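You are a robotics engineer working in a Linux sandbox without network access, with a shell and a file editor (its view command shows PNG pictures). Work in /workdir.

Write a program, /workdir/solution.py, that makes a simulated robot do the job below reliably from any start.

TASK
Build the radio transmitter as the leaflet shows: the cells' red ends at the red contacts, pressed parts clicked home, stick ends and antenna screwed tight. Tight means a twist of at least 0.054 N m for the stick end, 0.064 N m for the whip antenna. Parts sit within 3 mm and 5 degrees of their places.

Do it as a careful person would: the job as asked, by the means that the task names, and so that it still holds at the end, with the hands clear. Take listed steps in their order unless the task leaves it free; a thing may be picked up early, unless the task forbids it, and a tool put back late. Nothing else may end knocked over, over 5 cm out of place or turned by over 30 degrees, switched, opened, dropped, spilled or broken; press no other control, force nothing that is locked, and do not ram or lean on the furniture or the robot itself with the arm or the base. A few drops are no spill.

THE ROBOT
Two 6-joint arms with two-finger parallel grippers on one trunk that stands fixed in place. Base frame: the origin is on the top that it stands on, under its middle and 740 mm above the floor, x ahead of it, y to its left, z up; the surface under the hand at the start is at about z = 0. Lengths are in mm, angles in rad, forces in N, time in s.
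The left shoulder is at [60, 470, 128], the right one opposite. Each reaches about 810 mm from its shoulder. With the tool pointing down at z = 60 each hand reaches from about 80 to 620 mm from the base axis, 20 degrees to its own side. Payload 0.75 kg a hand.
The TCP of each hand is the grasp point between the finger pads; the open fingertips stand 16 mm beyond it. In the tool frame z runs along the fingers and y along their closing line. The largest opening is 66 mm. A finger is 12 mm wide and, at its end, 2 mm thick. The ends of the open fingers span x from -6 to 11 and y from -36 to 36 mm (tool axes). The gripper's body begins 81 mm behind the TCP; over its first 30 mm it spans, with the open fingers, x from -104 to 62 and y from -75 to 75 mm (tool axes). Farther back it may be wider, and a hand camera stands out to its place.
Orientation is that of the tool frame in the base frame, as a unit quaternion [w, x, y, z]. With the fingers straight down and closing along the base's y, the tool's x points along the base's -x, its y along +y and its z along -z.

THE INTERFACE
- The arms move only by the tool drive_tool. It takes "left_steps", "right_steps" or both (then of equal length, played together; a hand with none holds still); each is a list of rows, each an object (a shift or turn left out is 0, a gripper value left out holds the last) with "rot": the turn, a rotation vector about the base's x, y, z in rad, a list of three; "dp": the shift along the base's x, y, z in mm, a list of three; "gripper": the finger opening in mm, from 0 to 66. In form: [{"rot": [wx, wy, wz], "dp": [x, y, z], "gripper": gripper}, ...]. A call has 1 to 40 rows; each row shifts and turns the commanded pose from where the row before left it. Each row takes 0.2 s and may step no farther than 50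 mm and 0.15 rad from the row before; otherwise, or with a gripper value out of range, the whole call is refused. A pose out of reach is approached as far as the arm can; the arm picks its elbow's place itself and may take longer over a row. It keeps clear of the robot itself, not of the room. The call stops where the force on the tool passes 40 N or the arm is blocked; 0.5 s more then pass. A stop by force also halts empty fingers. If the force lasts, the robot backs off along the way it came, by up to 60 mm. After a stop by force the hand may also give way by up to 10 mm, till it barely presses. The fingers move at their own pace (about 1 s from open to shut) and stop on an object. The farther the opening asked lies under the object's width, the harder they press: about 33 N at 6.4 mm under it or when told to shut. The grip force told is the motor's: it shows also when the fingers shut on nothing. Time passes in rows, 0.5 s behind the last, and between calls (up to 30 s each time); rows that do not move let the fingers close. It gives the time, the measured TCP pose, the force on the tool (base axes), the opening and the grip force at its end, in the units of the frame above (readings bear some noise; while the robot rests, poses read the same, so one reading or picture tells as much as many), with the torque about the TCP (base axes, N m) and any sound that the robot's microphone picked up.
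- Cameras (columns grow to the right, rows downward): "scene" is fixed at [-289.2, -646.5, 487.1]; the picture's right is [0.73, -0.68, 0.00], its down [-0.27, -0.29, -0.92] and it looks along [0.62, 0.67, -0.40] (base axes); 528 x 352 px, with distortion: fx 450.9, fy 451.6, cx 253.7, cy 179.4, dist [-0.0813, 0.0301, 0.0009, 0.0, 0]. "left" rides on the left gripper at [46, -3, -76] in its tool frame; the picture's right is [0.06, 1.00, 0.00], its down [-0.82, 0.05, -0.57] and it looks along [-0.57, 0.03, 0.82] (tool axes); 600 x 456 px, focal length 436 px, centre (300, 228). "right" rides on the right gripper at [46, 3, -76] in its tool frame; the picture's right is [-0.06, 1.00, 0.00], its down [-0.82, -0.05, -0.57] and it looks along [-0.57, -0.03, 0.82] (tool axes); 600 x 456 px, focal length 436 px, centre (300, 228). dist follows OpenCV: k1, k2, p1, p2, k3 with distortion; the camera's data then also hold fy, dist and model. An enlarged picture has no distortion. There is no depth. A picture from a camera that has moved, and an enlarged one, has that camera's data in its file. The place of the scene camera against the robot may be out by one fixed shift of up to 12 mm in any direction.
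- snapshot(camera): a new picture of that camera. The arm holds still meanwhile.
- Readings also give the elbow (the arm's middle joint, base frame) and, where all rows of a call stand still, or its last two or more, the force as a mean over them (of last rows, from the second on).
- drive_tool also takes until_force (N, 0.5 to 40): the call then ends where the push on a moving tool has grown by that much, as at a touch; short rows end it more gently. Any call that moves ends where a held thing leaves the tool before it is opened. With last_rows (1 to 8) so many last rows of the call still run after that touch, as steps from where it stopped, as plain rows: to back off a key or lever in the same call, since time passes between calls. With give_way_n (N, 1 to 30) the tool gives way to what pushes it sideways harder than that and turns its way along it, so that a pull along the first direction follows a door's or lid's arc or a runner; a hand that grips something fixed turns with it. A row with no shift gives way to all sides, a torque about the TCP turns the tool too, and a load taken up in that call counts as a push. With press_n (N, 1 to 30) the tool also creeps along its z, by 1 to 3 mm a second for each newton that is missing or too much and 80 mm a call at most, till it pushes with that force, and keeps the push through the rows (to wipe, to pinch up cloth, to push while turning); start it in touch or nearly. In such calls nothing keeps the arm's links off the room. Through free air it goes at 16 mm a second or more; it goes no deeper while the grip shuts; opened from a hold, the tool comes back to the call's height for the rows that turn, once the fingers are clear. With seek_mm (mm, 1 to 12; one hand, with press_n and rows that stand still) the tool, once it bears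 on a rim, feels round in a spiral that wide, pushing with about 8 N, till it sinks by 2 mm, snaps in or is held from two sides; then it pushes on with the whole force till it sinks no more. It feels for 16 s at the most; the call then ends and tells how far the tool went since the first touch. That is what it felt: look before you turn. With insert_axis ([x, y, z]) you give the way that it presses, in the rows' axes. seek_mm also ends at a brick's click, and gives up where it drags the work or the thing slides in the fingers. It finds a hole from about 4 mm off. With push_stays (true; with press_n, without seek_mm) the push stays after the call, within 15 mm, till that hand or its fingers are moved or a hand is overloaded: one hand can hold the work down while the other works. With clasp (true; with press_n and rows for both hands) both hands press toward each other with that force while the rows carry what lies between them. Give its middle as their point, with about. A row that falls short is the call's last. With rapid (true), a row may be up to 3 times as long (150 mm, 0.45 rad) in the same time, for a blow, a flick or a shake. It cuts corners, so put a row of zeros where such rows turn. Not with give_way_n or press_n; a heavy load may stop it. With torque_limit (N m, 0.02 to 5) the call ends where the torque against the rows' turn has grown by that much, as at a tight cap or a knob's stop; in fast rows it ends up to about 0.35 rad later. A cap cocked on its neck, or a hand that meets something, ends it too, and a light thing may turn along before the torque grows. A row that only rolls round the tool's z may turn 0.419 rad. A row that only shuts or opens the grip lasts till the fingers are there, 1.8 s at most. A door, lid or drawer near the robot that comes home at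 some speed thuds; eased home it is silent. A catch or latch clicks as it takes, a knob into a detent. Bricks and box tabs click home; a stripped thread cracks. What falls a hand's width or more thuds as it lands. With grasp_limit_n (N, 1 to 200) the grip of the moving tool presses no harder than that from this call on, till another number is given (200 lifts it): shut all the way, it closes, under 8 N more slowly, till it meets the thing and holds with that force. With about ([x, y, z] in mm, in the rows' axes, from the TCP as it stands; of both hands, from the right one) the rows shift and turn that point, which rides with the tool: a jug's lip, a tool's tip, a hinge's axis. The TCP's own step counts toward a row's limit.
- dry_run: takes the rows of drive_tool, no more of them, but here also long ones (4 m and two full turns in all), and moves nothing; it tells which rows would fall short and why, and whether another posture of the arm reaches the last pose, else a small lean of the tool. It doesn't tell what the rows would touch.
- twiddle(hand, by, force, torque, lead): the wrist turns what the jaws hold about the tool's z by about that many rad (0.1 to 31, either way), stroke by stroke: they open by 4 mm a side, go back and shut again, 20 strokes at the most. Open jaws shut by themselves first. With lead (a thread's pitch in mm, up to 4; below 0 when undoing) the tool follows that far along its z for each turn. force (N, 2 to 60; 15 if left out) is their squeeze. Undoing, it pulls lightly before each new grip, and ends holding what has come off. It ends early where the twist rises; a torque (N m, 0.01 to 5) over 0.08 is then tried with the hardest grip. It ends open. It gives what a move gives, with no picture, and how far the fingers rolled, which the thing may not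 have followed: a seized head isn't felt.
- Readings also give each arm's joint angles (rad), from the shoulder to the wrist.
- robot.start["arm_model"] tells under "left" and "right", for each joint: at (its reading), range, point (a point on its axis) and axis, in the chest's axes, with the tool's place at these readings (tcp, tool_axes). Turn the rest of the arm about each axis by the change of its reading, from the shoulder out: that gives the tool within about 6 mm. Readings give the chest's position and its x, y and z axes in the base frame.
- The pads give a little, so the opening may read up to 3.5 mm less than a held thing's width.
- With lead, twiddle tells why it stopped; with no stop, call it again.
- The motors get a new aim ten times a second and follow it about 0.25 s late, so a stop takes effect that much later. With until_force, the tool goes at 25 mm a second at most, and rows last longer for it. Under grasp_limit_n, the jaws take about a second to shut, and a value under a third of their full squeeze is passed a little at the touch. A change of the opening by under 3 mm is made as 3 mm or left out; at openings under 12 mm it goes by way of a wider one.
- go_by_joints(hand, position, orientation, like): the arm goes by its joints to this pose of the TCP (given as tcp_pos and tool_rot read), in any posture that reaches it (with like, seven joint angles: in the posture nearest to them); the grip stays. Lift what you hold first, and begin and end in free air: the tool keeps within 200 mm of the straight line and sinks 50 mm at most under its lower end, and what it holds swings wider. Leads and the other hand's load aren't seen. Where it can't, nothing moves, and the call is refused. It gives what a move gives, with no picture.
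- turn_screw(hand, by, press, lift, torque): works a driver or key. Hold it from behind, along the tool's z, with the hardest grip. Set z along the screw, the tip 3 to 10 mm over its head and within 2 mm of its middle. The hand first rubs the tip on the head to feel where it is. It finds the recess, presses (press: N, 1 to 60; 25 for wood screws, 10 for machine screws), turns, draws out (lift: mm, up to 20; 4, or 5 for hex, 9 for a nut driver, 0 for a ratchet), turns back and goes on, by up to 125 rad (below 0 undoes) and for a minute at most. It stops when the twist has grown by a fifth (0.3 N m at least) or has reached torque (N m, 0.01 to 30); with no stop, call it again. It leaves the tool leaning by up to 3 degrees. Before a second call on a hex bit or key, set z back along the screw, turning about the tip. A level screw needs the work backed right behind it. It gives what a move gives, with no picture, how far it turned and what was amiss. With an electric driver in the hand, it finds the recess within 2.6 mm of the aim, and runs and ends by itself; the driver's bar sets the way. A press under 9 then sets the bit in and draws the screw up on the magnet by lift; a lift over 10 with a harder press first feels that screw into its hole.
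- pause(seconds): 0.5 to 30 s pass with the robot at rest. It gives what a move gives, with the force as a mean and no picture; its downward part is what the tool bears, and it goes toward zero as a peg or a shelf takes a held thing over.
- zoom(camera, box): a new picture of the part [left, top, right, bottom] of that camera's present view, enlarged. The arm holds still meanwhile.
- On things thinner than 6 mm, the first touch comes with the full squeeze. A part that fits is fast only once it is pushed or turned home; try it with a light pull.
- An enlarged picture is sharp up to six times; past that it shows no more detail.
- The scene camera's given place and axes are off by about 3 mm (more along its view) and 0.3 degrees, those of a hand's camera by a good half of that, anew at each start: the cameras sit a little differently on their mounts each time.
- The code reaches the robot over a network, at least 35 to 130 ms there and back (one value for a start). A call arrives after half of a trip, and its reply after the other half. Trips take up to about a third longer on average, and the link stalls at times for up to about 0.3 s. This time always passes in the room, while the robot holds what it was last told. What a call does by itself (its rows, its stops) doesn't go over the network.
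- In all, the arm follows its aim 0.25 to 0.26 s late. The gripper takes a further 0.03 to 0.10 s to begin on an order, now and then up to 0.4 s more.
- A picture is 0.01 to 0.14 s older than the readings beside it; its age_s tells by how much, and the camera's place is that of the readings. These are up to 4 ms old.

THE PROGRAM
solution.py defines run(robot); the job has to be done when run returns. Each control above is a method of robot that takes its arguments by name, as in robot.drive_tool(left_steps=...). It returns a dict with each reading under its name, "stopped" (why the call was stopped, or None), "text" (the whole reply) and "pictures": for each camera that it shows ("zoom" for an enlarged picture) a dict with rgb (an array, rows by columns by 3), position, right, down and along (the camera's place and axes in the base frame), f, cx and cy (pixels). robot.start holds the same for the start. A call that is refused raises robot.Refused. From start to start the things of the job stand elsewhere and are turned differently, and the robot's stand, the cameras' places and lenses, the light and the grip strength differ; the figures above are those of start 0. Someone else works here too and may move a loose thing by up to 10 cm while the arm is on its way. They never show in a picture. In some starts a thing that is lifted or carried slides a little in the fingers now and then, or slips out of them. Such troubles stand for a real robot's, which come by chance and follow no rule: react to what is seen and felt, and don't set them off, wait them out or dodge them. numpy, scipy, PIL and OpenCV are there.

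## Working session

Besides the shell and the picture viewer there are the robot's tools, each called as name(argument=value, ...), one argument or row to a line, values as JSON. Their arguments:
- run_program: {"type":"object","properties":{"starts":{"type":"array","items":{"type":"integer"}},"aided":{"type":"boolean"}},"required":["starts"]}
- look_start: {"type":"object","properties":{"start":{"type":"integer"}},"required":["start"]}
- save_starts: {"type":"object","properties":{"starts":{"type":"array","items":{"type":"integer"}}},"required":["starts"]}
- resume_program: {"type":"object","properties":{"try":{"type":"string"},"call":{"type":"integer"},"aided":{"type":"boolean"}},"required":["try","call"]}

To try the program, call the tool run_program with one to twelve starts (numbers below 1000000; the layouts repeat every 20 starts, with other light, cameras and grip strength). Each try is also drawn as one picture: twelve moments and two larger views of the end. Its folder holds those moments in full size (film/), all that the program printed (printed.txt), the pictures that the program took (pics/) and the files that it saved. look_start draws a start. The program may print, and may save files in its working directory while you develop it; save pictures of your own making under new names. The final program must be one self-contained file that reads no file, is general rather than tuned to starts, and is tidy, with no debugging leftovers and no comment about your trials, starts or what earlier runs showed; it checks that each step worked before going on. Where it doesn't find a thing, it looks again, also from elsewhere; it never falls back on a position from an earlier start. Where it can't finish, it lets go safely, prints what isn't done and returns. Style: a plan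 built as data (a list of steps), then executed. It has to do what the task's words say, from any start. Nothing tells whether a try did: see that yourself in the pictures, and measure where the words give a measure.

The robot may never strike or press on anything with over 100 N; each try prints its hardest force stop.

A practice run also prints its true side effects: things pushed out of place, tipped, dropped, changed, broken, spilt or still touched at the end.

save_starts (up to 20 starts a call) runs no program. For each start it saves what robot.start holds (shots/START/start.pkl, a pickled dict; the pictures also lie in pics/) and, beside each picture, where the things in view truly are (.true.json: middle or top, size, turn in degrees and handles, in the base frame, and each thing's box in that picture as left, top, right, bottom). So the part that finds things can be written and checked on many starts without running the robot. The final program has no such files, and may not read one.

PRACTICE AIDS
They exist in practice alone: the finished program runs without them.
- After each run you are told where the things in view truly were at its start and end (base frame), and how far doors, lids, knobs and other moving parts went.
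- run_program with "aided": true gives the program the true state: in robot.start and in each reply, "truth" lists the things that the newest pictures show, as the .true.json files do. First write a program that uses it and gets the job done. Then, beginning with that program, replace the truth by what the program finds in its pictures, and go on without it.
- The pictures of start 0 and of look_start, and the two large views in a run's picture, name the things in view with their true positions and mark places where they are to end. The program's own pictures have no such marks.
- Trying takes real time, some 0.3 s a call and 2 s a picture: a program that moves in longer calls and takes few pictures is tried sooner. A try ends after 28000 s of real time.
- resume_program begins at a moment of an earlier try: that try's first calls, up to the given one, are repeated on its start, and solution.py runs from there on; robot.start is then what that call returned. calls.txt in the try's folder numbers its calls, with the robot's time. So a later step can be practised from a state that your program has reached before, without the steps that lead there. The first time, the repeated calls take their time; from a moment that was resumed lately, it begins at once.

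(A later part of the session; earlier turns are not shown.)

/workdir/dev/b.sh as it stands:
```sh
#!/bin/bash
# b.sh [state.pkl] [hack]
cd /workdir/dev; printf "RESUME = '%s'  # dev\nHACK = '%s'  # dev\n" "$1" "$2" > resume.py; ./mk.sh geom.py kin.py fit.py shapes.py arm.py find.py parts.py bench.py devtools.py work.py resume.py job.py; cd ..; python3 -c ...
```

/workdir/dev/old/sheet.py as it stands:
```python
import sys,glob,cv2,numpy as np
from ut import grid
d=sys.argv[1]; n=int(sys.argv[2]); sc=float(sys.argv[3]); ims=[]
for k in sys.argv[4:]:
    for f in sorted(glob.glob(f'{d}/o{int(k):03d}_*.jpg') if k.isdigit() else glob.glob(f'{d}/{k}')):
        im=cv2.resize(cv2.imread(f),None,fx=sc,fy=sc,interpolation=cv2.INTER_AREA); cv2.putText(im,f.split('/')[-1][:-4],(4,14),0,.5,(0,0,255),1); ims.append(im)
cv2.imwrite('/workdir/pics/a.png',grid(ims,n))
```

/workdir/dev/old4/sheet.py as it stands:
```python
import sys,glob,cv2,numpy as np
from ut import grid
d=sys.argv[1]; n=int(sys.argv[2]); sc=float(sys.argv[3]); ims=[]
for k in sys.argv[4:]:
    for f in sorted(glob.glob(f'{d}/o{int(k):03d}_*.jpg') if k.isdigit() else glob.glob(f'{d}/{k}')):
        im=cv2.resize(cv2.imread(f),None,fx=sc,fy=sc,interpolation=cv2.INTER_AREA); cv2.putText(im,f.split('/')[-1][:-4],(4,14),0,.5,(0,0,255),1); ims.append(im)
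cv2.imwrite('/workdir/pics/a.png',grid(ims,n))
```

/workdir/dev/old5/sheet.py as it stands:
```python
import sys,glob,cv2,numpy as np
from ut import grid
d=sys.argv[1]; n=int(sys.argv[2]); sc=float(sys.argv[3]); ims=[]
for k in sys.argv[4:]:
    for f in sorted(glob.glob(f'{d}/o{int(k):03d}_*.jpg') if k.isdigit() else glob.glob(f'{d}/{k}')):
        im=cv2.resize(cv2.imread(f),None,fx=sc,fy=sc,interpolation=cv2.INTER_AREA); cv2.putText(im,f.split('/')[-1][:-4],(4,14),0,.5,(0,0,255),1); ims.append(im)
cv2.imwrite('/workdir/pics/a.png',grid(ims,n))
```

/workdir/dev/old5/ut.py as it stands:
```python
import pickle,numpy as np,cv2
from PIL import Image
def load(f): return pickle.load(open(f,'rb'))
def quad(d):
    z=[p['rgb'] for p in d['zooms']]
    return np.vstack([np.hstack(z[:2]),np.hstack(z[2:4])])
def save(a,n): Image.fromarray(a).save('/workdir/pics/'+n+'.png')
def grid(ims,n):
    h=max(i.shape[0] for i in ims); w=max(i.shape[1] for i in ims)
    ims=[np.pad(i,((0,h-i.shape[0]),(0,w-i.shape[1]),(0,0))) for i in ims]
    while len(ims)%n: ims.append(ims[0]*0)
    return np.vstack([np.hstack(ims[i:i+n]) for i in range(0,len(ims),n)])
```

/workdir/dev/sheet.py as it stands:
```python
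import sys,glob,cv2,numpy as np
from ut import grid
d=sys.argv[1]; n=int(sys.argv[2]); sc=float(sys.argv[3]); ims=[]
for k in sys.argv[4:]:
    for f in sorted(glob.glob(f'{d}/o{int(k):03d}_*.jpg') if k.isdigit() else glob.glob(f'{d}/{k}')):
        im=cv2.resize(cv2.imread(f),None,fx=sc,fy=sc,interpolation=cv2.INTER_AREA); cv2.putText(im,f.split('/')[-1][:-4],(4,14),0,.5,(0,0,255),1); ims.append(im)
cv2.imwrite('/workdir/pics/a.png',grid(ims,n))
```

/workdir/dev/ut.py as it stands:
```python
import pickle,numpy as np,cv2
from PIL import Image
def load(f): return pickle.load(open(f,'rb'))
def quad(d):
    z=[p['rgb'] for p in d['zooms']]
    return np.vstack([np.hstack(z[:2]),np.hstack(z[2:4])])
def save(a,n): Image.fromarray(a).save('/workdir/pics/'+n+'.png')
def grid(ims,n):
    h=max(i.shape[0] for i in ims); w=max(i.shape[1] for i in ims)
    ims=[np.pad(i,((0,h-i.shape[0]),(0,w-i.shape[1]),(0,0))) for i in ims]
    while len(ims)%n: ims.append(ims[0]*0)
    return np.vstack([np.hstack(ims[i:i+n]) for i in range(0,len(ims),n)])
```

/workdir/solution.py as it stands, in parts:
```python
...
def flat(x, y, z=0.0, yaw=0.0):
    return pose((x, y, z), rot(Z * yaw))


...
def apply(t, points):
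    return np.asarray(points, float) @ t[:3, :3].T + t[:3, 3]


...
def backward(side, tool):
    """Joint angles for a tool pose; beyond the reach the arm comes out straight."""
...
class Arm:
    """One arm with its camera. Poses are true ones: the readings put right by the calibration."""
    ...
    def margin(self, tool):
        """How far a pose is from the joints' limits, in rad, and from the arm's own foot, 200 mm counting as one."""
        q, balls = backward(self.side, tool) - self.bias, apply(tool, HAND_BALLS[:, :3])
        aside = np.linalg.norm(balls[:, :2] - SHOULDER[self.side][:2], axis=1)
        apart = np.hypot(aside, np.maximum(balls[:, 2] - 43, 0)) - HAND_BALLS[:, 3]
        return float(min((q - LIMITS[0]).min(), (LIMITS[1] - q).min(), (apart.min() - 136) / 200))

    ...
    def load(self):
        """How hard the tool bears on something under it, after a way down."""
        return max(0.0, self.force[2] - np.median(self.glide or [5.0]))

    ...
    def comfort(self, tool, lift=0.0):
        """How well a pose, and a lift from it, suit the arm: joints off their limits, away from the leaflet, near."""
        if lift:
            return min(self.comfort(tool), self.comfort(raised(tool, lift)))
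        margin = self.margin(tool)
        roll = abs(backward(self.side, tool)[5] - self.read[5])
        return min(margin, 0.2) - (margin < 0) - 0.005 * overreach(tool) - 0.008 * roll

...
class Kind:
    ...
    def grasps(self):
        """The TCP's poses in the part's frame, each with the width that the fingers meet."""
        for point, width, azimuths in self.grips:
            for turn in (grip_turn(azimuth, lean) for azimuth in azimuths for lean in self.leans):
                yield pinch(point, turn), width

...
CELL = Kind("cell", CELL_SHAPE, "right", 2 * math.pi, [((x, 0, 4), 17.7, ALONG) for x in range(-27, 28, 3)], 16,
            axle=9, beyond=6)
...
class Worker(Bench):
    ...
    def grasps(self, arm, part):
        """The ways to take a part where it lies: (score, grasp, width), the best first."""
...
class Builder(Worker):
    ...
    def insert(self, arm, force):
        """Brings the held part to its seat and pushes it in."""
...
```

View /workdir/runs/069_start169/film.png

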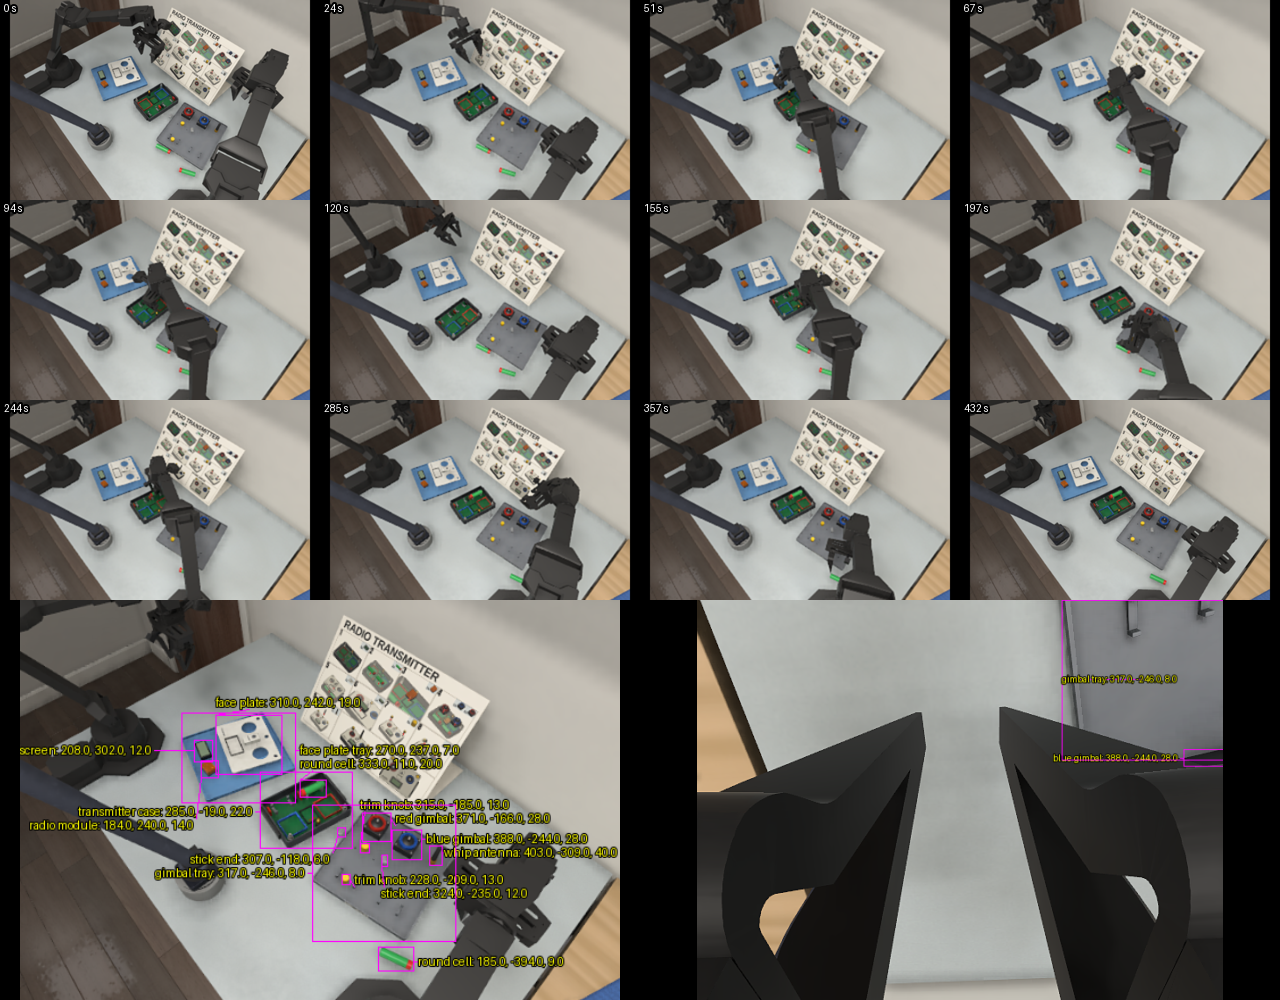

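```bash
cd /workdir/dev; ./b.sh; cat arm.py; cat kin.py
```

```text
from kin import *
from fit import *
from shapes import *

# ---------------------------------------------------------------- moving and looking

SAG = np.array([0, -15, -8, 0, 0, 0]) * 1e-3  # a resting joint's command minus its angle
PLAY = np.array([2, 9, 5, 2, 2.5, 2.5]) * 1e-3  # how far friction lets the command run ahead of that
STIFFNESS = np.array([70, 265, 235, 30, 50, 10]) * 1e3  # N mm a radian
HAND_CORNERS = np.array([(x, y, z) for x in (-104, 62) for y in (-75, 75) for z in (-81, -130)]
                        + [(x, y, 16) for x in (-3, 9) for y in (-36, 36)], float)
HAND_BALLS = np.array([(0, y, z, radius) for y in (-30, 30) for z, radius in ((-35, 13), (-87, 26), (-165, 64))])


class Trouble(Exception):
    """A step did not go as it should."""


def camera_of(data):
    axes = np.array([data["right"], data["down"], data["along"]]).T
    return pose(data["position"], Rotation.from_matrix(axes).as_matrix())


def overreach(tool):
    """How far the hand stands out beyond the far edge of the work, where the leaflet leans."""
    x, y, z = apply(tool, np.vstack([HAND_CORNERS, (HAND_CORNERS + HAND_CORNERS[::-1]) / 2])).T
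    return max(0.0, float(np.minimum(x - 0.45 * z - 395, 345 - np.abs(y)).max()))


class Arm:
    """One arm with its camera. Poses are true ones: the readings put right by the calibration."""

    def __init__(self, robot, side):
        self.robot, self.side, self.sign = robot, side, 1 if side == "left" else -1
        self.bias, self.way = np.zeros(6), np.zeros(6)  # what the joints' readings lack, and the way each last moved
        self.glide = []  # the upward force that friction feigns while the tool sinks freely
        self.held, self.heard, self.sightings, self.floor = None, [], [], 85.0
        self.lost = {}  # where parts were last known to be before they got loose, by their names
        self.views, self.gone = [], None  # the last survey of its side of the table, and points on what has left since
        self.stale = True
        self.take(robot.start)
        self.read_mount = inv(forward(side, self.read)) @ camera_of(robot.start["pictures"][side])
        self.mount, self.lens = self.read_mount, Picture(robot.start["pictures"][side])

    def take(self, reply):
        side, sign = self.side, -self.sign
        q = np.array(reply[side + "_joint angles"])[[0, 1, 3, 4, 5, 6]] * (sign, 1, 1, sign, 1, sign)
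        miss = np.r_[reply[side + "_tcp_pos"] - forward(side, q)[:3, 3], np.zeros(6)]
        self.read = q + np.linalg.lstsq(np.vstack([jacobian(side, q)[:3], 200 * np.eye(6)]), miss, rcond=None)[0]
        self.width, self.force = reply[side + "_width"], np.array(reply[side + "_contact_force"])
        self.reply = reply
        self.heard += [line[7:] for line in reply["text"].splitlines() if line.startswith("heard: ")]
        [note("   SAID", side, l[:150]) for l in reply["text"].splitlines() if not l.startswith(("left_", "right_", "chest", "time", "stops so", "left joints", "right joints", "pict"))] if reply is not self.robot.start else 0  # dev
        return reply

    @property
    def tool(self):
        return forward(self.side, self.read + self.bias)

    @property
    def eye(self):
        return self.tool @ self.mount

    def margin(self, tool):
        """How far a pose is from the joints' limits, in rad, and from the arm's own foot, 200 mm counting as one."""
        q, balls = backward(self.side, tool) - self.bias, apply(tool, HAND_BALLS[:, :3])
        aside = np.linalg.norm(balls[:, :2] - SHOULDER[self.side][:2], axis=1)
        apart = np.hypot(aside, np.maximum(balls[:, 2] - 43, 0)) - HAND_BALLS[:, 3]
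        return float(min((q - LIMITS[0]).min(), (LIMITS[1] - q).min(), (apart.min() - 136) / 200))

    def drive(self, rows, **options):
        reply = self.take(self.robot.drive_tool(**{self.side + "_steps": rows}, **options))
        if self.held and self.width < self.held.width * 0.6 - 1:
            name, self.held = self.held.kind.name, None
            self.lost[name] = self.tool[:3, 3]
            raise Trouble("the %s slipped out of the fingers" % name)
        return reply

    def move(self, goal, pace=45.0, opening=None):
        """One straight move, with each joint's sag and friction allowed for."""
        want = backward(self.side, goal) - self.bias

        def along(start, end, shares):
            """Poses on the straight line, drawn toward the joints' own path as far as the reach asks for it."""
            a, b = forward(self.side, start)[:3, 3], forward(self.side, end)[:3, 3]
            for bow in (0, 0.5, 1):
                path = [forward(self.side, start + t * (end - start)) for t in shares]
                path = [pose(bow * p[:3, 3] + (1 - bow) * (a + t * (b - a)), p[:3, :3]) for t, p in zip(shares, path)]
                waists, _, elbows = np.array([backward(self.side, p)[:3] for p in path]).T
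                if elbows.min() > min(start[2], end[2], LIMITS[0, 2] + 0.1) - 0.02 \
                        and np.abs(waists).max() < max(abs(start[0]), abs(end[0]), LIMITS[1, 0]) + 0.005:
                    break
            return path

        arrival = want - backward(self.side, along(self.read, want, [0.8])[0])
        way = np.where(np.abs(want - self.read) > 6e-4, np.sign(arrival), self.way)
        start, end = self.read + SAG + PLAY * self.way, want + SAG + PLAY * way
        steps = np.array([offset(a, b) for a, b in pairwise(along(start, end, np.linspace(0, 1, 9)))])
        spin = 0.135 if self.held and self.held.kind.radius > 60 else 0.33
        count = int(max(8 * np.linalg.norm(steps[:, :3], axis=1).max() / pace, np.abs(end - start)[:5].max() / 0.17,
                        8 * np.linalg.norm(steps[:, 3:], axis=1).max() / spin)) + 1
        rows = [{"dp": list(step[:3]), "rot": list(step[3:])}
                for step in (offset(a, b) for a, b in pairwise(along(start, end, np.linspace(0, 1, count + 1))))]
        if opening is not None:
            rows[0]["gripper"] = float(opening)
        self.way, rapid = way, any(norm(row["rot"]) > 0.148 for row in rows)
        rows += [{}] * (1 + rapid)
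        for first in range(0, len(rows), 40):
            reply = self.drive(rows[first:first + 40], rapid=rapid)
            if reply["stopped"]:
                break
        return reply

    def shift(self, step, turn=(0, 0, 0), pace=20.0, opening=None, **options):
        """A plain shift of the command, for short ways; the fingers first go to the opening, if one is given."""
        before, height, count = self.read, self.tool[2, 3], int(max(norm(step) / pace, norm(turn) / 0.1)) + 1
        rows = [{"dp": list(np.divide(step, count)), "rot": list(np.divide(turn, count))}] * count
        self.drive(([] if opening is None else [{"gripper": float(min(opening, 66))}]) + rows, **options)
        self.way = np.where(np.abs(self.read - before) > 2e-3, np.sign(self.read - before), self.way)
        if height - self.tool[2, 3] > max(-0.85 * step[2], 4):
            self.glide = self.glide[-6:] + [self.force[2]]

    def load(self):
        """How hard the tool bears on something under it, after a way down."""
        return max(0.0, self.force[2] - np.median(self.glide or [5.0]))

    def lowest(self, tool):
        """How far the hand, with what it holds, reaches below the TCP."""
        points = [HAND_CORNERS] + ([apply(self.held.in_hand, self.held.corners)] if self.held else [])
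        return float(-(np.vstack(points) @ tool[2, :3]).min())

    def travel(self, goal, floor=None, opening=None):
        """Goes to the goal: up, across with the hand above the floor height, and down."""
        here, floor = self.tool, floor or self.floor
        if norm(offset(here, goal)[:2]) > 12 or norm(offset(here, goal)[3:]) > 0.15:
            ends = [pose(Z * max(0.0, floor + self.lowest(t) - t[2, 3])) @ t for t in (here, goal)]
            if ends[0][2, 3] > here[2, 3] + 5:
                self.move(ends[0], pace=25)
            if ends[1][2, 3] > goal[2, 3] + 5:
                self.move(ends[1], opening=opening)
        reply = self.move(goal, pace=30 if self.held else 45, opening=opening)
        note("travel short", self.side, reply["stopped"], offset(self.tool, goal)) if reply["stopped"] or "reach" in reply["text"] else None  # dev
        if reply["stopped"] or norm(offset(self.tool, goal)[:3]) > 25:
            raise Trouble("the %s hand was held up on its way" % self.side)

    def descend(self, goal, heights, opening=None):
        """Comes down onto the goal by way of these heights, put right at each. False if something is in the way."""
        for k, height in enumerate(heights):
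            miss = offset(self.tool, raised(goal, height))
            miss[2] *= not 0 < miss[2] < 3
            turning = k == 0 and miss[2] < -5 and norm(miss[3:]) > 0.008
            self.shift(miss[:3], miss[3:] * turning, opening=None if k else opening)
            note("   down", height, offset(pose(Z * height) @ goal, self.tool) * DEG, self.force, self.load())  # dev
            short = self.tool[2, 3] - goal[2, 3] - height
            if self.reply["stopped"] or (short > max(1.8, 3.5 - height) and self.load() > 6.5):
                return False
        return short < 9

    def comfort(self, tool, lift=0.0):
        """How well a pose, and a lift from it, suit the arm: joints off their limits, away from the leaflet, near."""
        if lift:
            return min(self.comfort(tool), self.comfort(raised(tool, lift)))
        margin = self.margin(tool)
        roll = abs(backward(self.side, tool)[5] - self.read[5])
        return min(margin, 0.2) - (margin < 0) - 0.005 * overreach(tool) - 0.008 * roll

    def gaze(self, point, distance, azimuths=np.arange(12) * math.pi / 6, leans=(0.6, 0.45), spare=(0,)):
        """The most comfortable pose in which the camera looks at the point; lean 0.6 looks straight down.

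        spare lists by how much the distance may grow where the arm has no room otherwise.
        """
        options = []
        for azimuth, lean, more in product(azimuths, leans, spare):
            turn = grip_turn(azimuth, lean)
            tool = pose(point - turn @ (self.mount[:3, 2] * (distance + more) + self.mount[:3, 3]), turn)
            score = self.comfort(tool) - 0.001 * more - 0.2 * abs(lean - leans[0]) - (overreach(tool) > 5)
            options.append((score, tool))
        score, tool = max(options, key=lambda o: o[0])
        return tool if score > -0.5 else None

    def give(self):
        """How the soft joints let the tool shift and turn for each newton that pushes it up."""
        slope = jacobian(self.side, self.read)
        return slope @ (slope[2] / STIFFNESS)

    def press(self, level, entered, most):
        """Pushes straight down till something clicks or the load is `most`; lightly while the TCP is more than
        `entered` above its level at the end of the way.

        Under the load the tool would drift and lean, so the command is led against that. The push is taken off
        again. Gives how far above `level` the TCP was under the load.
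        """
        give, up = self.give(), np.eye(6)[2]
        softness, drift = give[2], give / give[2] - up
        lag, led, blocked = softness * max(self.load() - 2, 0), 0.0, 0.0
        while not self.clicked() and self.force[2] < 36 and self.tool[2, 3] > level - 4 \
                and lag < softness * (most if self.tool[2, 3] < level + entered else min(most, 8)):
            height, down = self.tool[2, 3], 1.5 + blocked
            step = -down * up - drift * (lag + blocked * down - led)
            led = lag + blocked * down
            if self.drive([{"dp": list(step[:3]), "rot": list(step[3:])}, {}])["stopped"]:
                return self.tool[2, 3] - level
            blocked = np.clip(1 - (height - self.tool[2, 3]) / down, 0, 1)
            lag = max(0.0, lag + down - (height - self.tool[2, 3]))
            note("   press", lag / softness, self.tool[2, 3] - level, self.tool[:2, 3], self.force, self.width)  # dev
        height, step = self.tool[2, 3], lag * up + led * drift
        self.shift(step[:3], step[3:], pace=5)
        return height - level

    def clicked(self):
        return any("snap" in sound or "click" in sound for sound in self.heard)

    def lean(self, force):
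        """Bears down with so many newtons more. Gives the turn that the command now has against the tool."""
        step = -self.give() * force
        self.shift(step[:3], step[3:], pace=3)
        return rot(step[3:])

    def twist(self, angle, lead, limit):
        """Turns the held part clockwise about its axis; slowly, if a torque limit is given. True if that stops it."""
        axis = lead @ forward(self.side, self.read + SAG + PLAY * self.way)[:3, 2]
        about = forward(self.side, self.read)[:3, 0] * self.held.in_hand[0, 3]
        pace, options = (0.14, {"torque_limit": limit}) if limit else (0.28, {"rapid": True})
        count = int(angle / pace) + 1
        rows = [{"rot": list(axis * angle / count)}] * count + [{}] * 2
        stopped = self.drive(rows, about=list(about), **options)["stopped"]
        if stopped and "torque" not in stopped:
            raise Trouble("the %s hand was held up while turning" % self.side)
        return bool(stopped)

    def grip(self, opening, squeeze=200):
        self.drive([{"gripper": float(opening)}, {}], grasp_limit_n=squeeze)

    def let_go(self, opening, lift=35.0):
        self.held = None
        self.shift(lift * Z, pace=10, opening=opening)

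    def picture(self, points=None):
        """A picture from the hand's camera, enlarged round the points if they are given."""
        if points is None:
            data = self.robot.snapshot(camera=self.side)["pictures"][self.side]
        else:
            size = self.lens.size
            pixels = np.clip(self.lens.project(apply(inv(self.eye), points)), 0, size)
            half = size / 2 * np.clip((np.ptp(pixels, axis=0) / size).max(), 0.25, 1.0)
            middle = np.clip((pixels.min(0) + pixels.max(0)) / 2, half, size - half)
            box = [int(round(v)) for v in (*(middle - half), *(middle + half))]
            data = self.robot.zoom(camera=self.side, box=box)["pictures"]["zoom"]
        self.read = backward(self.side, camera_of(data) @ inv(self.read_mount))
        self.last = data  # dev
        return Picture(data)

    def blinds(self):
        """The fingers, and what they hold, in the camera's frame."""
        tool = inv(self.mount)
        out = [([finger], tool @ flat(0, sign * (self.width / 2 - 1.5), 1.5)) for finger, sign in zip(FINGERS, (1, -1))]
        return out + ([(self.held.solids, tool @ self.held.in_hand)] if self.held else [])

    def calibrate(self):
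        """Finds the joints' bias and the camera's mount from the sightings of the case, which lies flat on the table.

        Sightings are kept in one list for each place where the case stood. Gives the last of those places.
        """
        waist = np.eye(6)[0] * self.bias[0]  # one arm alone can't tell its waist's bias
        doubt = np.r_[np.radians([1, 1, 1.2, 3, 3, 3]), [1.5] * 3, [0.005] * 3, 1.0,  # joints, mount, table height
                      [1e3, 1e3, 10] * len(self.sightings)]
        values, columns = np.zeros(len(doubt)), range(13, len(doubt), 3)
        for k, ((read, found), *_) in zip(columns, self.sightings):
            case = forward(self.side, read + self.bias) @ self.mount @ found.at
            values[k:k + 3] = *case[:2, 3], heading(case[:3, 0])
        for stage in range(6):
            weights, pull = np.diag(doubt ** -2.0), -values * doubt ** -2.0 * (np.arange(len(doubt)) < 13)
            for k, read, found in ((k, *sighting) for k, series in zip(columns, self.sightings) for sighting in series):
                tool, axes, points = chain(self.side, read + waist + values[:6])
                eye = tool @ nudge(self.read_mount, values[6:12])
                case, own = eye @ found.at, tool[:3, :3].T
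                slope = np.zeros((6, len(doubt)))
                slope[:, :6] = np.c_[np.cross(axes, case[:3, 3] - points), axes].T
                slope[:3, 6:9] = own.T
                slope[:, 9:12] = np.c_[np.cross(own, case[:3, 3] - eye[:3, 3]), own].T
                slope[[2, 0, 1, 5], [12, k, k + 1, k + 2]] = -1
                miss = offset(case, flat(*values[k:k + 2], values[12], values[k + 2]))
                trust = loosen(in_axes(found.weights, eye), 0.3, 0.12)
                trust /= 1 + max(0.0, miss @ trust @ miss / 20 - 1) * (stage > 2)
                weights += slope.T @ trust @ slope
                pull += slope.T @ trust @ miss
            values += np.linalg.solve(weights, pull)
        self.bias, self.mount = waist + values[:6], nudge(self.read_mount, values[6:12])
        return flat(*values[-3:-1], values[12], values[-1])
from geom import *

# ---------------------------------------------------------------- the arms' geometry

SHOULDER = {"left": np.array([60.0, 470.0, 128.0]), "right": np.array([60.0, -470.0, 128.0])}
UPPER_ARM, FOREARM, HAND = np.array([60.0, 0.0, 300.0]), 300.0, 199.7
LIMITS = np.array([[-1.335, -1.7, 0.42, -3.0, 0.12, -3.05], [1.335, 1.17, 3.05, 3.0, 2.15, 3.05]])
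TOOL = rot(Y * math.pi / 2)


def chain(side, q):
    """The tool's pose, and each joint's axis and a point on it."""
    turn, point = np.eye(3), SHOULDER[side]
    axes, points = [], []
    for axis, angle, link in zip((Z, Y, Y, X, Y, X), q - (0, 0, math.pi / 2, 0, 0, 0),
                                 (0 * X, UPPER_ARM, FOREARM * X, 0 * X, 0 * X, HAND * X)):
        axes.append(turn @ axis)
        points.append(point)
        i, j = (1, 2) if axis is X else (2, 0) if axis is Y else (0, 1)
        step = np.eye(3)
        step[i, i] = step[j, j] = math.cos(angle)
        step[j, i], step[i, j] = math.sin(angle), -math.sin(angle)
        turn = turn @ step
        point = point + turn @ link
    return pose(point, turn @ TOOL), np.array(axes), np.array(points)


def forward(side, q):
    return chain(side, q)[0]


def jacobian(side, q):
    tool, axes, points = chain(side, q)
    return np.c_[np.cross(axes, tool[:3, 3] - points), axes].T


def backward(side, tool):
    """Joint angles for a tool pose; beyond the reach the arm comes out straight."""
    wrist = tool[:3, 3] - HAND * tool[:3, 2] - SHOULDER[side]
    waist, span, upper = heading(wrist), norm(wrist), norm(UPPER_ARM)
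    crank = math.atan2(UPPER_ARM[0], UPPER_ARM[2])
    bend = math.acos(np.clip((span ** 2 - upper ** 2 - FOREARM ** 2) / (2 * upper * FOREARM), -1, 1))
    lift = math.atan2(norm(wrist[:2]), wrist[2]) - crank \
        - math.atan2(FOREARM * math.sin(bend), upper + FOREARM * math.cos(bend))
    m = (rot(Z * waist) @ rot(Y * (lift + bend + crank - math.pi / 2))).T @ tool[:3, :3] @ TOOL.T
    return np.array([waist, lift, bend + crank, math.atan2(m[1, 0], -m[2, 0]),
                     math.acos(np.clip(m[0, 0], -1, 1)), math.atan2(m[0, 1], m[0, 2])])


def grip_turn(azimuth, lean=0.0):
    """A tool pointing down, its camera toward azimuth; lean swings the fingertips to the camera's side."""
    return rot(Z * (azimuth - math.pi)) @ rot(Y * lean) @ np.diag([-1.0, 1.0, -1.0])
```

run_program(
  starts=[169],
)

```text
start 169: the program ran to its end; ended at 1111 s after 937 calls; force stops 0; side effects: none; picture: runs/070_start169/film.png
truly, at the start (base frame, mm): transmitter case middle [307.0, -17.0, 22.0], turned -5.0 degrees; red gimbal middle [371.0, -166.0, 28.0], turned -78.0 degrees; blue gimbal middle [388.0, -244.0, 28.0], turned -78.0 degrees; face plate middle [310.0, 242.0, 19.0], turned -110.0 degrees; screen middle [208.0, 302.0, 12.0], turned -107.0 degrees; radio module middle [184.0, 240.0, 14.0], turned -1.0 degrees; stick end middle [307.0, -118.0, 6.0], turned -79.0 degrees; trim knob middle [228.0, -209.0, 13.0], turned 95.0 degrees; round cell middle [171.0, -213.0, 9.0], turned -70.0 degrees; stick end middle [324.0, -235.0, 12.0], turned -132.0 degrees; trim knob middle [315.0, -185.0, 13.0], turned 142.0 degrees; round cell middle [174.0, -346.0, 9.0], turned 120.0 degrees; whip antenna middle [403.0, -309.0, 40.0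], turned -78.0 degrees; transmitter leaflet middle [575.0, 10.0, 133.0], turned -89.0 degrees; face plate tray middle [270.0, 237.0, 7.0], turned -107.0 degrees; gimbal tray middle [317.0, -246.0, 8.0], turned -78.0 degrees
truly, at the end (base frame, mm): transmitter case middle [252.0, -15.0, 22.0], turned 179.0 degrees; red gimbal middle [302.0, -36.0, 28.0], turned 88.0 degrees; blue gimbal middle [202.0, -35.0, 28.0], turned 89.0 degrees; face plate middle [252.0, -15.0, 36.0], turned 180.0 degrees; screen middle [253.0, 21.0, 39.0], turned 0.0 degrees; stick end middle [202.0, -35.0, 52.0], turned 179.0 degrees; trim knob middle [326.0, -70.0, 43.0], turned 137.0 degrees; stick end middle [302.0, -36.0, 52.0], turned -2.0 degrees; trim knob middle [178.0, -69.0, 43.0], turned 29.0 degrees; whip antenna middle [252.0, -69.0, 71.0], turned 60.0 degrees; face plate tray middle [270.0, 237.0, 7.0], turned -107.0 degrees; gimbal tray middle [313.0, -247.0, 8.0], turned -79.0 degrees
the transmitter is built
```

```bash
cd /workdir/dev; cat > r1.py <<'EOF'
import sys; sys.path.insert(0,'/workdir')
from solution import *
import pickle
class R: pass
r=R(); r.start=pickle.load(open('/workdir/shots/0/start.pkl','rb'))
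arm=Arm(r,'right')
place=flat(185,-394,0,math.radians(-69))
for g,w in CELL.grasps():
    t=place@g
    if abs(g[0,3])<40 and round(apply(g,(3,0,16))[0]) in (-27,0,27): print(apply(g,(3,0,16)).round(), g[:3,2].round(2), g[:3,0].round(2), round(arm.margin(t),3), round(arm.comfort(t,35),3), backward('right',t).round(2))
EOF
python3 r1.py; cd ../runs/069_start169; python3 ../../dev/sheet.py . 3 0.7 pics/215_zoom.png pics/218_zoom.png pics/241_zoom.png pics/244_zoom.png pics/268_zoom.png pics/292_zoom.png; cat pics/244_zoom.json; cat ../../dev/dry2.py; grep -h "SAID" ../0[56]*/log.txt | cut -c1-140 | sed -E 's/[0-9.-]+/N/g' | sort | uniq -c | sort -rn | head -30
```

```text
[-27.   0.   4.] [ 0.  0. -1.] [1. 0. 0.] -0.107 -1.124 [ 0.74 -0.4   2.74 -0.    0.8  -1.2 ]
[-27.   0.   4.] [ 0.25  0.   -0.97] [0.97 0.   0.25] -0.078 -1.091 [ 1.02 -0.27  2.67 -0.25  0.91 -0.75]
[-27.   0.   4.] [-0.25 -0.   -0.97] [ 0.97  0.   -0.25] -0.145 -1.166 [ 0.39 -0.42  2.78  0.35  0.81 -1.8 ]
[-27.   0.   4.] [ 0.  0. -1.] [-1.  0.  0.] -0.12 -1.128 [ 0.7  -0.41  2.74  0.    0.81  1.91]
[-27.   0.   4.] [-0.25  0.   -0.97] [-0.97  0.    0.25] -0.154 -1.158 [ 0.34 -0.41  2.78  0.35  0.81  1.3 ]
[-27.   0.   4.] [ 0.25  0.   -0.97] [-0.97  0.   -0.25] -0.092 -1.104 [ 0.99 -0.29  2.68 -0.26  0.92  2.37]
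[0. 0. 4.] [ 0.  0. -1.] [1. 0. 0.] -0.154 -1.172 [ 0.57 -0.43  2.76 -0.    0.81 -1.37]
[0. 0. 4.] [ 0.25  0.   -0.97] [0.97 0.   0.25] -0.136 -1.15 [ 0.89 -0.33  2.72 -0.28  0.9  -0.86]
[0. 0. 4.] [-0.25 -0.   -0.97] [ 0.97  0.   -0.25] -0.167 -1.189 [ 0.2  -0.41  2.77  0.33  0.85 -1.97]
[0. 0. 4.] [ 0.  0. -1.] [-1.  0.  0.] -0.161 -1.168 [ 0.53 -0.44  2.76  0.    0.82  1.73]
[0. 0. 4.] [-0.25  0.   -0.97] [-0.97  0.    0.25] -0.171 -1.173 [ 0.16 -0.4   2.77  0.33  0.85  1.14]
[0. 0. 4.] [ 0.25  0.   -0.97] [-0.97  0.   -0.25] -0.145 -1.156 [ 0.86 -0.34  2.72 -0.28  0.9   2.25]
[27.  0.  4.] [ 0.  0. -1.] [1. 0. 0.] -0.172 -1.191 [ 0.38 -0.45  2.77 -0.    0.82 -1.56]
[27.  0.  4.] [ 0.25  0.   -0.97] [0.97 0.   0.25] -0.169 -1.183 [ 0.73 -0.37  2.75 -0.31  0.88 -0.99]
[27.  0.  4.] [-0.25 -0.   -0.97] [ 0.97  0.   -0.25] -0.17 -1.194 [ 0.02 -0.38  2.75  0.31  0.88 -2.12]
[27.  0.  4.] [ 0.  0. -1.] [-1.  0.  0.] -0.172 -1.177 [ 0.34 -0.45  2.77  0.    0.82  1.54]
[27.  0.  4.] [-0.25  0.   -0.97] [-0.97  0.    0.25] -0.167 -1.168 [-0.01 -0.37  2.75  0.3   0.88  0.98]
[27.  0.  4.] [ 0.25  0.   -0.97] [-0.97  0.   -0.25] -0.171 -1.181 [ 0.7  -0.39  2.75 -0.31  0.88  2.11]
{"position": [286.3, 21.3, 122.0], "right": [0.1745, 0.9841, -0.0339], "down": [0.8158, -0.1253, 0.5645], "along": [0.5513, -0.1261, -0.8248], "f": 655.6, "cx": 291.7, "cy": 342.9, "age_s": 0.032}import re
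def run(robot):
    arm = Arm(robot, "right"); out = []
    for hd in (0.0, 0.8, 1.2):
        u = np.array([math.cos(hd), math.sin(hd), 0])
        arm.move(pose(SHOULDER["right"] + 300 * u, grip_turn(hd + math.pi)))
        for z in (15, 60, 130):
            for az in range(-3, 4):
                for lean in (-0.25, 0, 0.25, 0.6):
                    goal = pose(SHOULDER["right"] * (1, 1, 0) + 300 * u + z * Z, grip_turn(hd + math.pi + az * 0.95, lean))
                    if arm.margin(goal) < 0: continue
                    step = offset(arm.tool, goal)
                    rows = [{"dp": list(step[:3]), "rot": list(step[3:])}] + [{"dp": list(-8 * u)}] * 24
                    try: text = robot.dry_run(right_steps=rows)["text"]
                    except robot.Refused as e: text = "refused " + str(e)
                    out.append((goal, u, az, lean, text))
    pickle.dump(out, open("dry.pkl", "wb"))
    307    SAID right stopped in row N (right hand): the torque grew by the amount asked; the commanded pose is now the measured one
    273    SAID right heard: snap
    203    SAID left heard: snap
    187    SAID right stopped in row N (right hand): the force on the tool changed by as much as was asked; the commanded pose now lies on the row's
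     57    SAID right stopped in row N (right hand): the force on the tool changed by as much as was asked; the commanded pose now lies on the row'
     38    SAID left stopped in row N (left hand): the force on the tool changed by as much as was asked; the commanded pose now lies on the row's 
     13    SAID left stopped in row N (left hand): the force on the tool changed by as much as was asked; the commanded pose now lies on the row's l
     11    SAID right stopped in row N (right hand): the held thing left the tool; the commanded pose is now the measured one
      4    SAID right right hand out of reach, approached as far as the arm can: row N (row N: the arm would meet the robot's body; short by N mm 
      3    SAID right stopped in row N (right hand): the force on the tool passed its limit at N N (the readings are from after the stop); the comm
      2    SAID left stopped in row N (left hand): the held thing left the tool; the commanded pose is now the measured one
      1    SAID right right hand out of reach, approached as far as the arm can: row N (row N: the arm is stretched; short by N mm and N rad)
      1    SAID right heard: thud
      1    SAID left heard: thud
```

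View /workdir/pics/a.png

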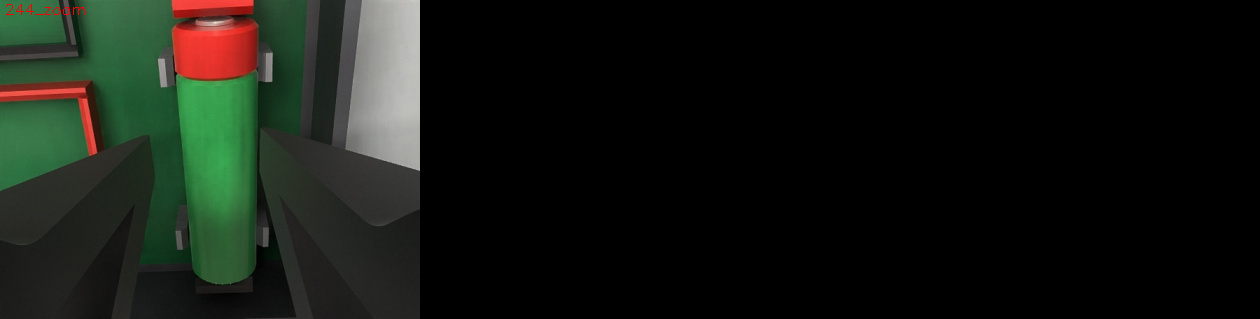

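```bash
cd /workdir/runs/069_start169; ls pics | grep zoom.png | tail -14 | tr '\n' ' '; python3 ../../dev/sheet.py . 4 0.6 $(ls pics | grep zoom.png | tail -12 | sed 's/^/pics\//'); for f in $(ls pics | grep zoom.json | tail -12); do echo $f $(cut -c1-150 pics/$f); done
```

```text
219_zoom.png 244_zoom.png 247_zoom.png 250_zoom.png 275_zoom.png 279_zoom.png 301_zoom.png 304_zoom.png 327_zoom.png 330_zoom.png 352_zoom.png 355_zoom.png 377_zoom.png 381_zoom.png 247_zoom.json {"position": [168.6, -340.9, 222.5], "right": [0.0122, 0.9998, -0.0178], "down": [0.9977, -0.0109, 0.068], "along": [0.0678, -0.0186, -0.9975], "f": 1
250_zoom.json {"position": [141.6, -281.9, 110.6], "right": [0.8597, 0.5105, 0.017], "down": [0.308, -0.5446, 0.7802], "along": [0.4076, -0.6654, -0.6253], "f": 872
275_zoom.json {"position": [183.7, -386.8, 208.9], "right": [-0.5065, 0.8604, -0.056], "down": [0.8607, 0.5083, 0.0267], "along": [0.0514, -0.0346, -0.9981], "f": 9
279_zoom.json {"position": [197.1, -416.1, 148.0], "right": [-0.9238, -0.382, -0.0254], "down": [-0.3692, 0.8716, 0.3223], "along": [-0.101, 0.3071, -0.9463], "f":
301_zoom.json {"position": [183.9, -386.7, 207.6], "right": [-0.5041, 0.8619, -0.0553], "down": [0.8621, 0.506, 0.0274], "along": [0.0516, -0.0339, -0.9981], "f": 9
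304_zoom.json {"position": [160.8, -325.8, 120.1], "right": [0.9252, 0.3786, 0.0253], "down": [0.2203, -0.5905, 0.7764], "along": [0.3089, -0.7128, -0.6297], "f": 9
327_zoom.json {"position": [183.7, -385.6, 205.5], "right": [-0.5013, 0.8635, -0.0548], "down": [0.8639, 0.5031, 0.0265], "along": [0.0504, -0.034, -0.9982], "f": 9
330_zoom.json {"position": [160.4, -328.1, 137.0], "right": [0.9262, 0.3769, 0.0115], "down": [0.2949, -0.743, 0.6008], "along": [0.235, -0.5531, -0.7993], "f": 828
352_zoom.json {"position": [184.6, -388.7, 206.9], "right": [-0.5018, 0.8638, -0.0469], "down": [0.8639, 0.5032, 0.0246], "along": [0.0448, -0.0282, -0.9986], "f":
355_zoom.json {"position": [210.7, -458.2, 151.9], "right": [-0.9326, -0.3606, -0.0078], "down": [-0.308, 0.785, 0.5375], "along": [-0.1878, 0.5036, -0.8433], "f":
377_zoom.json {"position": [185.1, -381.5, 208.5], "right": [-0.5051, 0.8612, -0.0558], "down": [0.8615, 0.507, 0.0273], "along": [0.0517, -0.0343, -0.9981], "f": 9
381_zoom.json {"position": [197.6, -417.5, 148.5], "right": [-0.9234, -0.3829, -0.0285], "down": [-0.3708, 0.87, 0.3249], "along": [-0.0996, 0.3106, -0.9453], "f":
```

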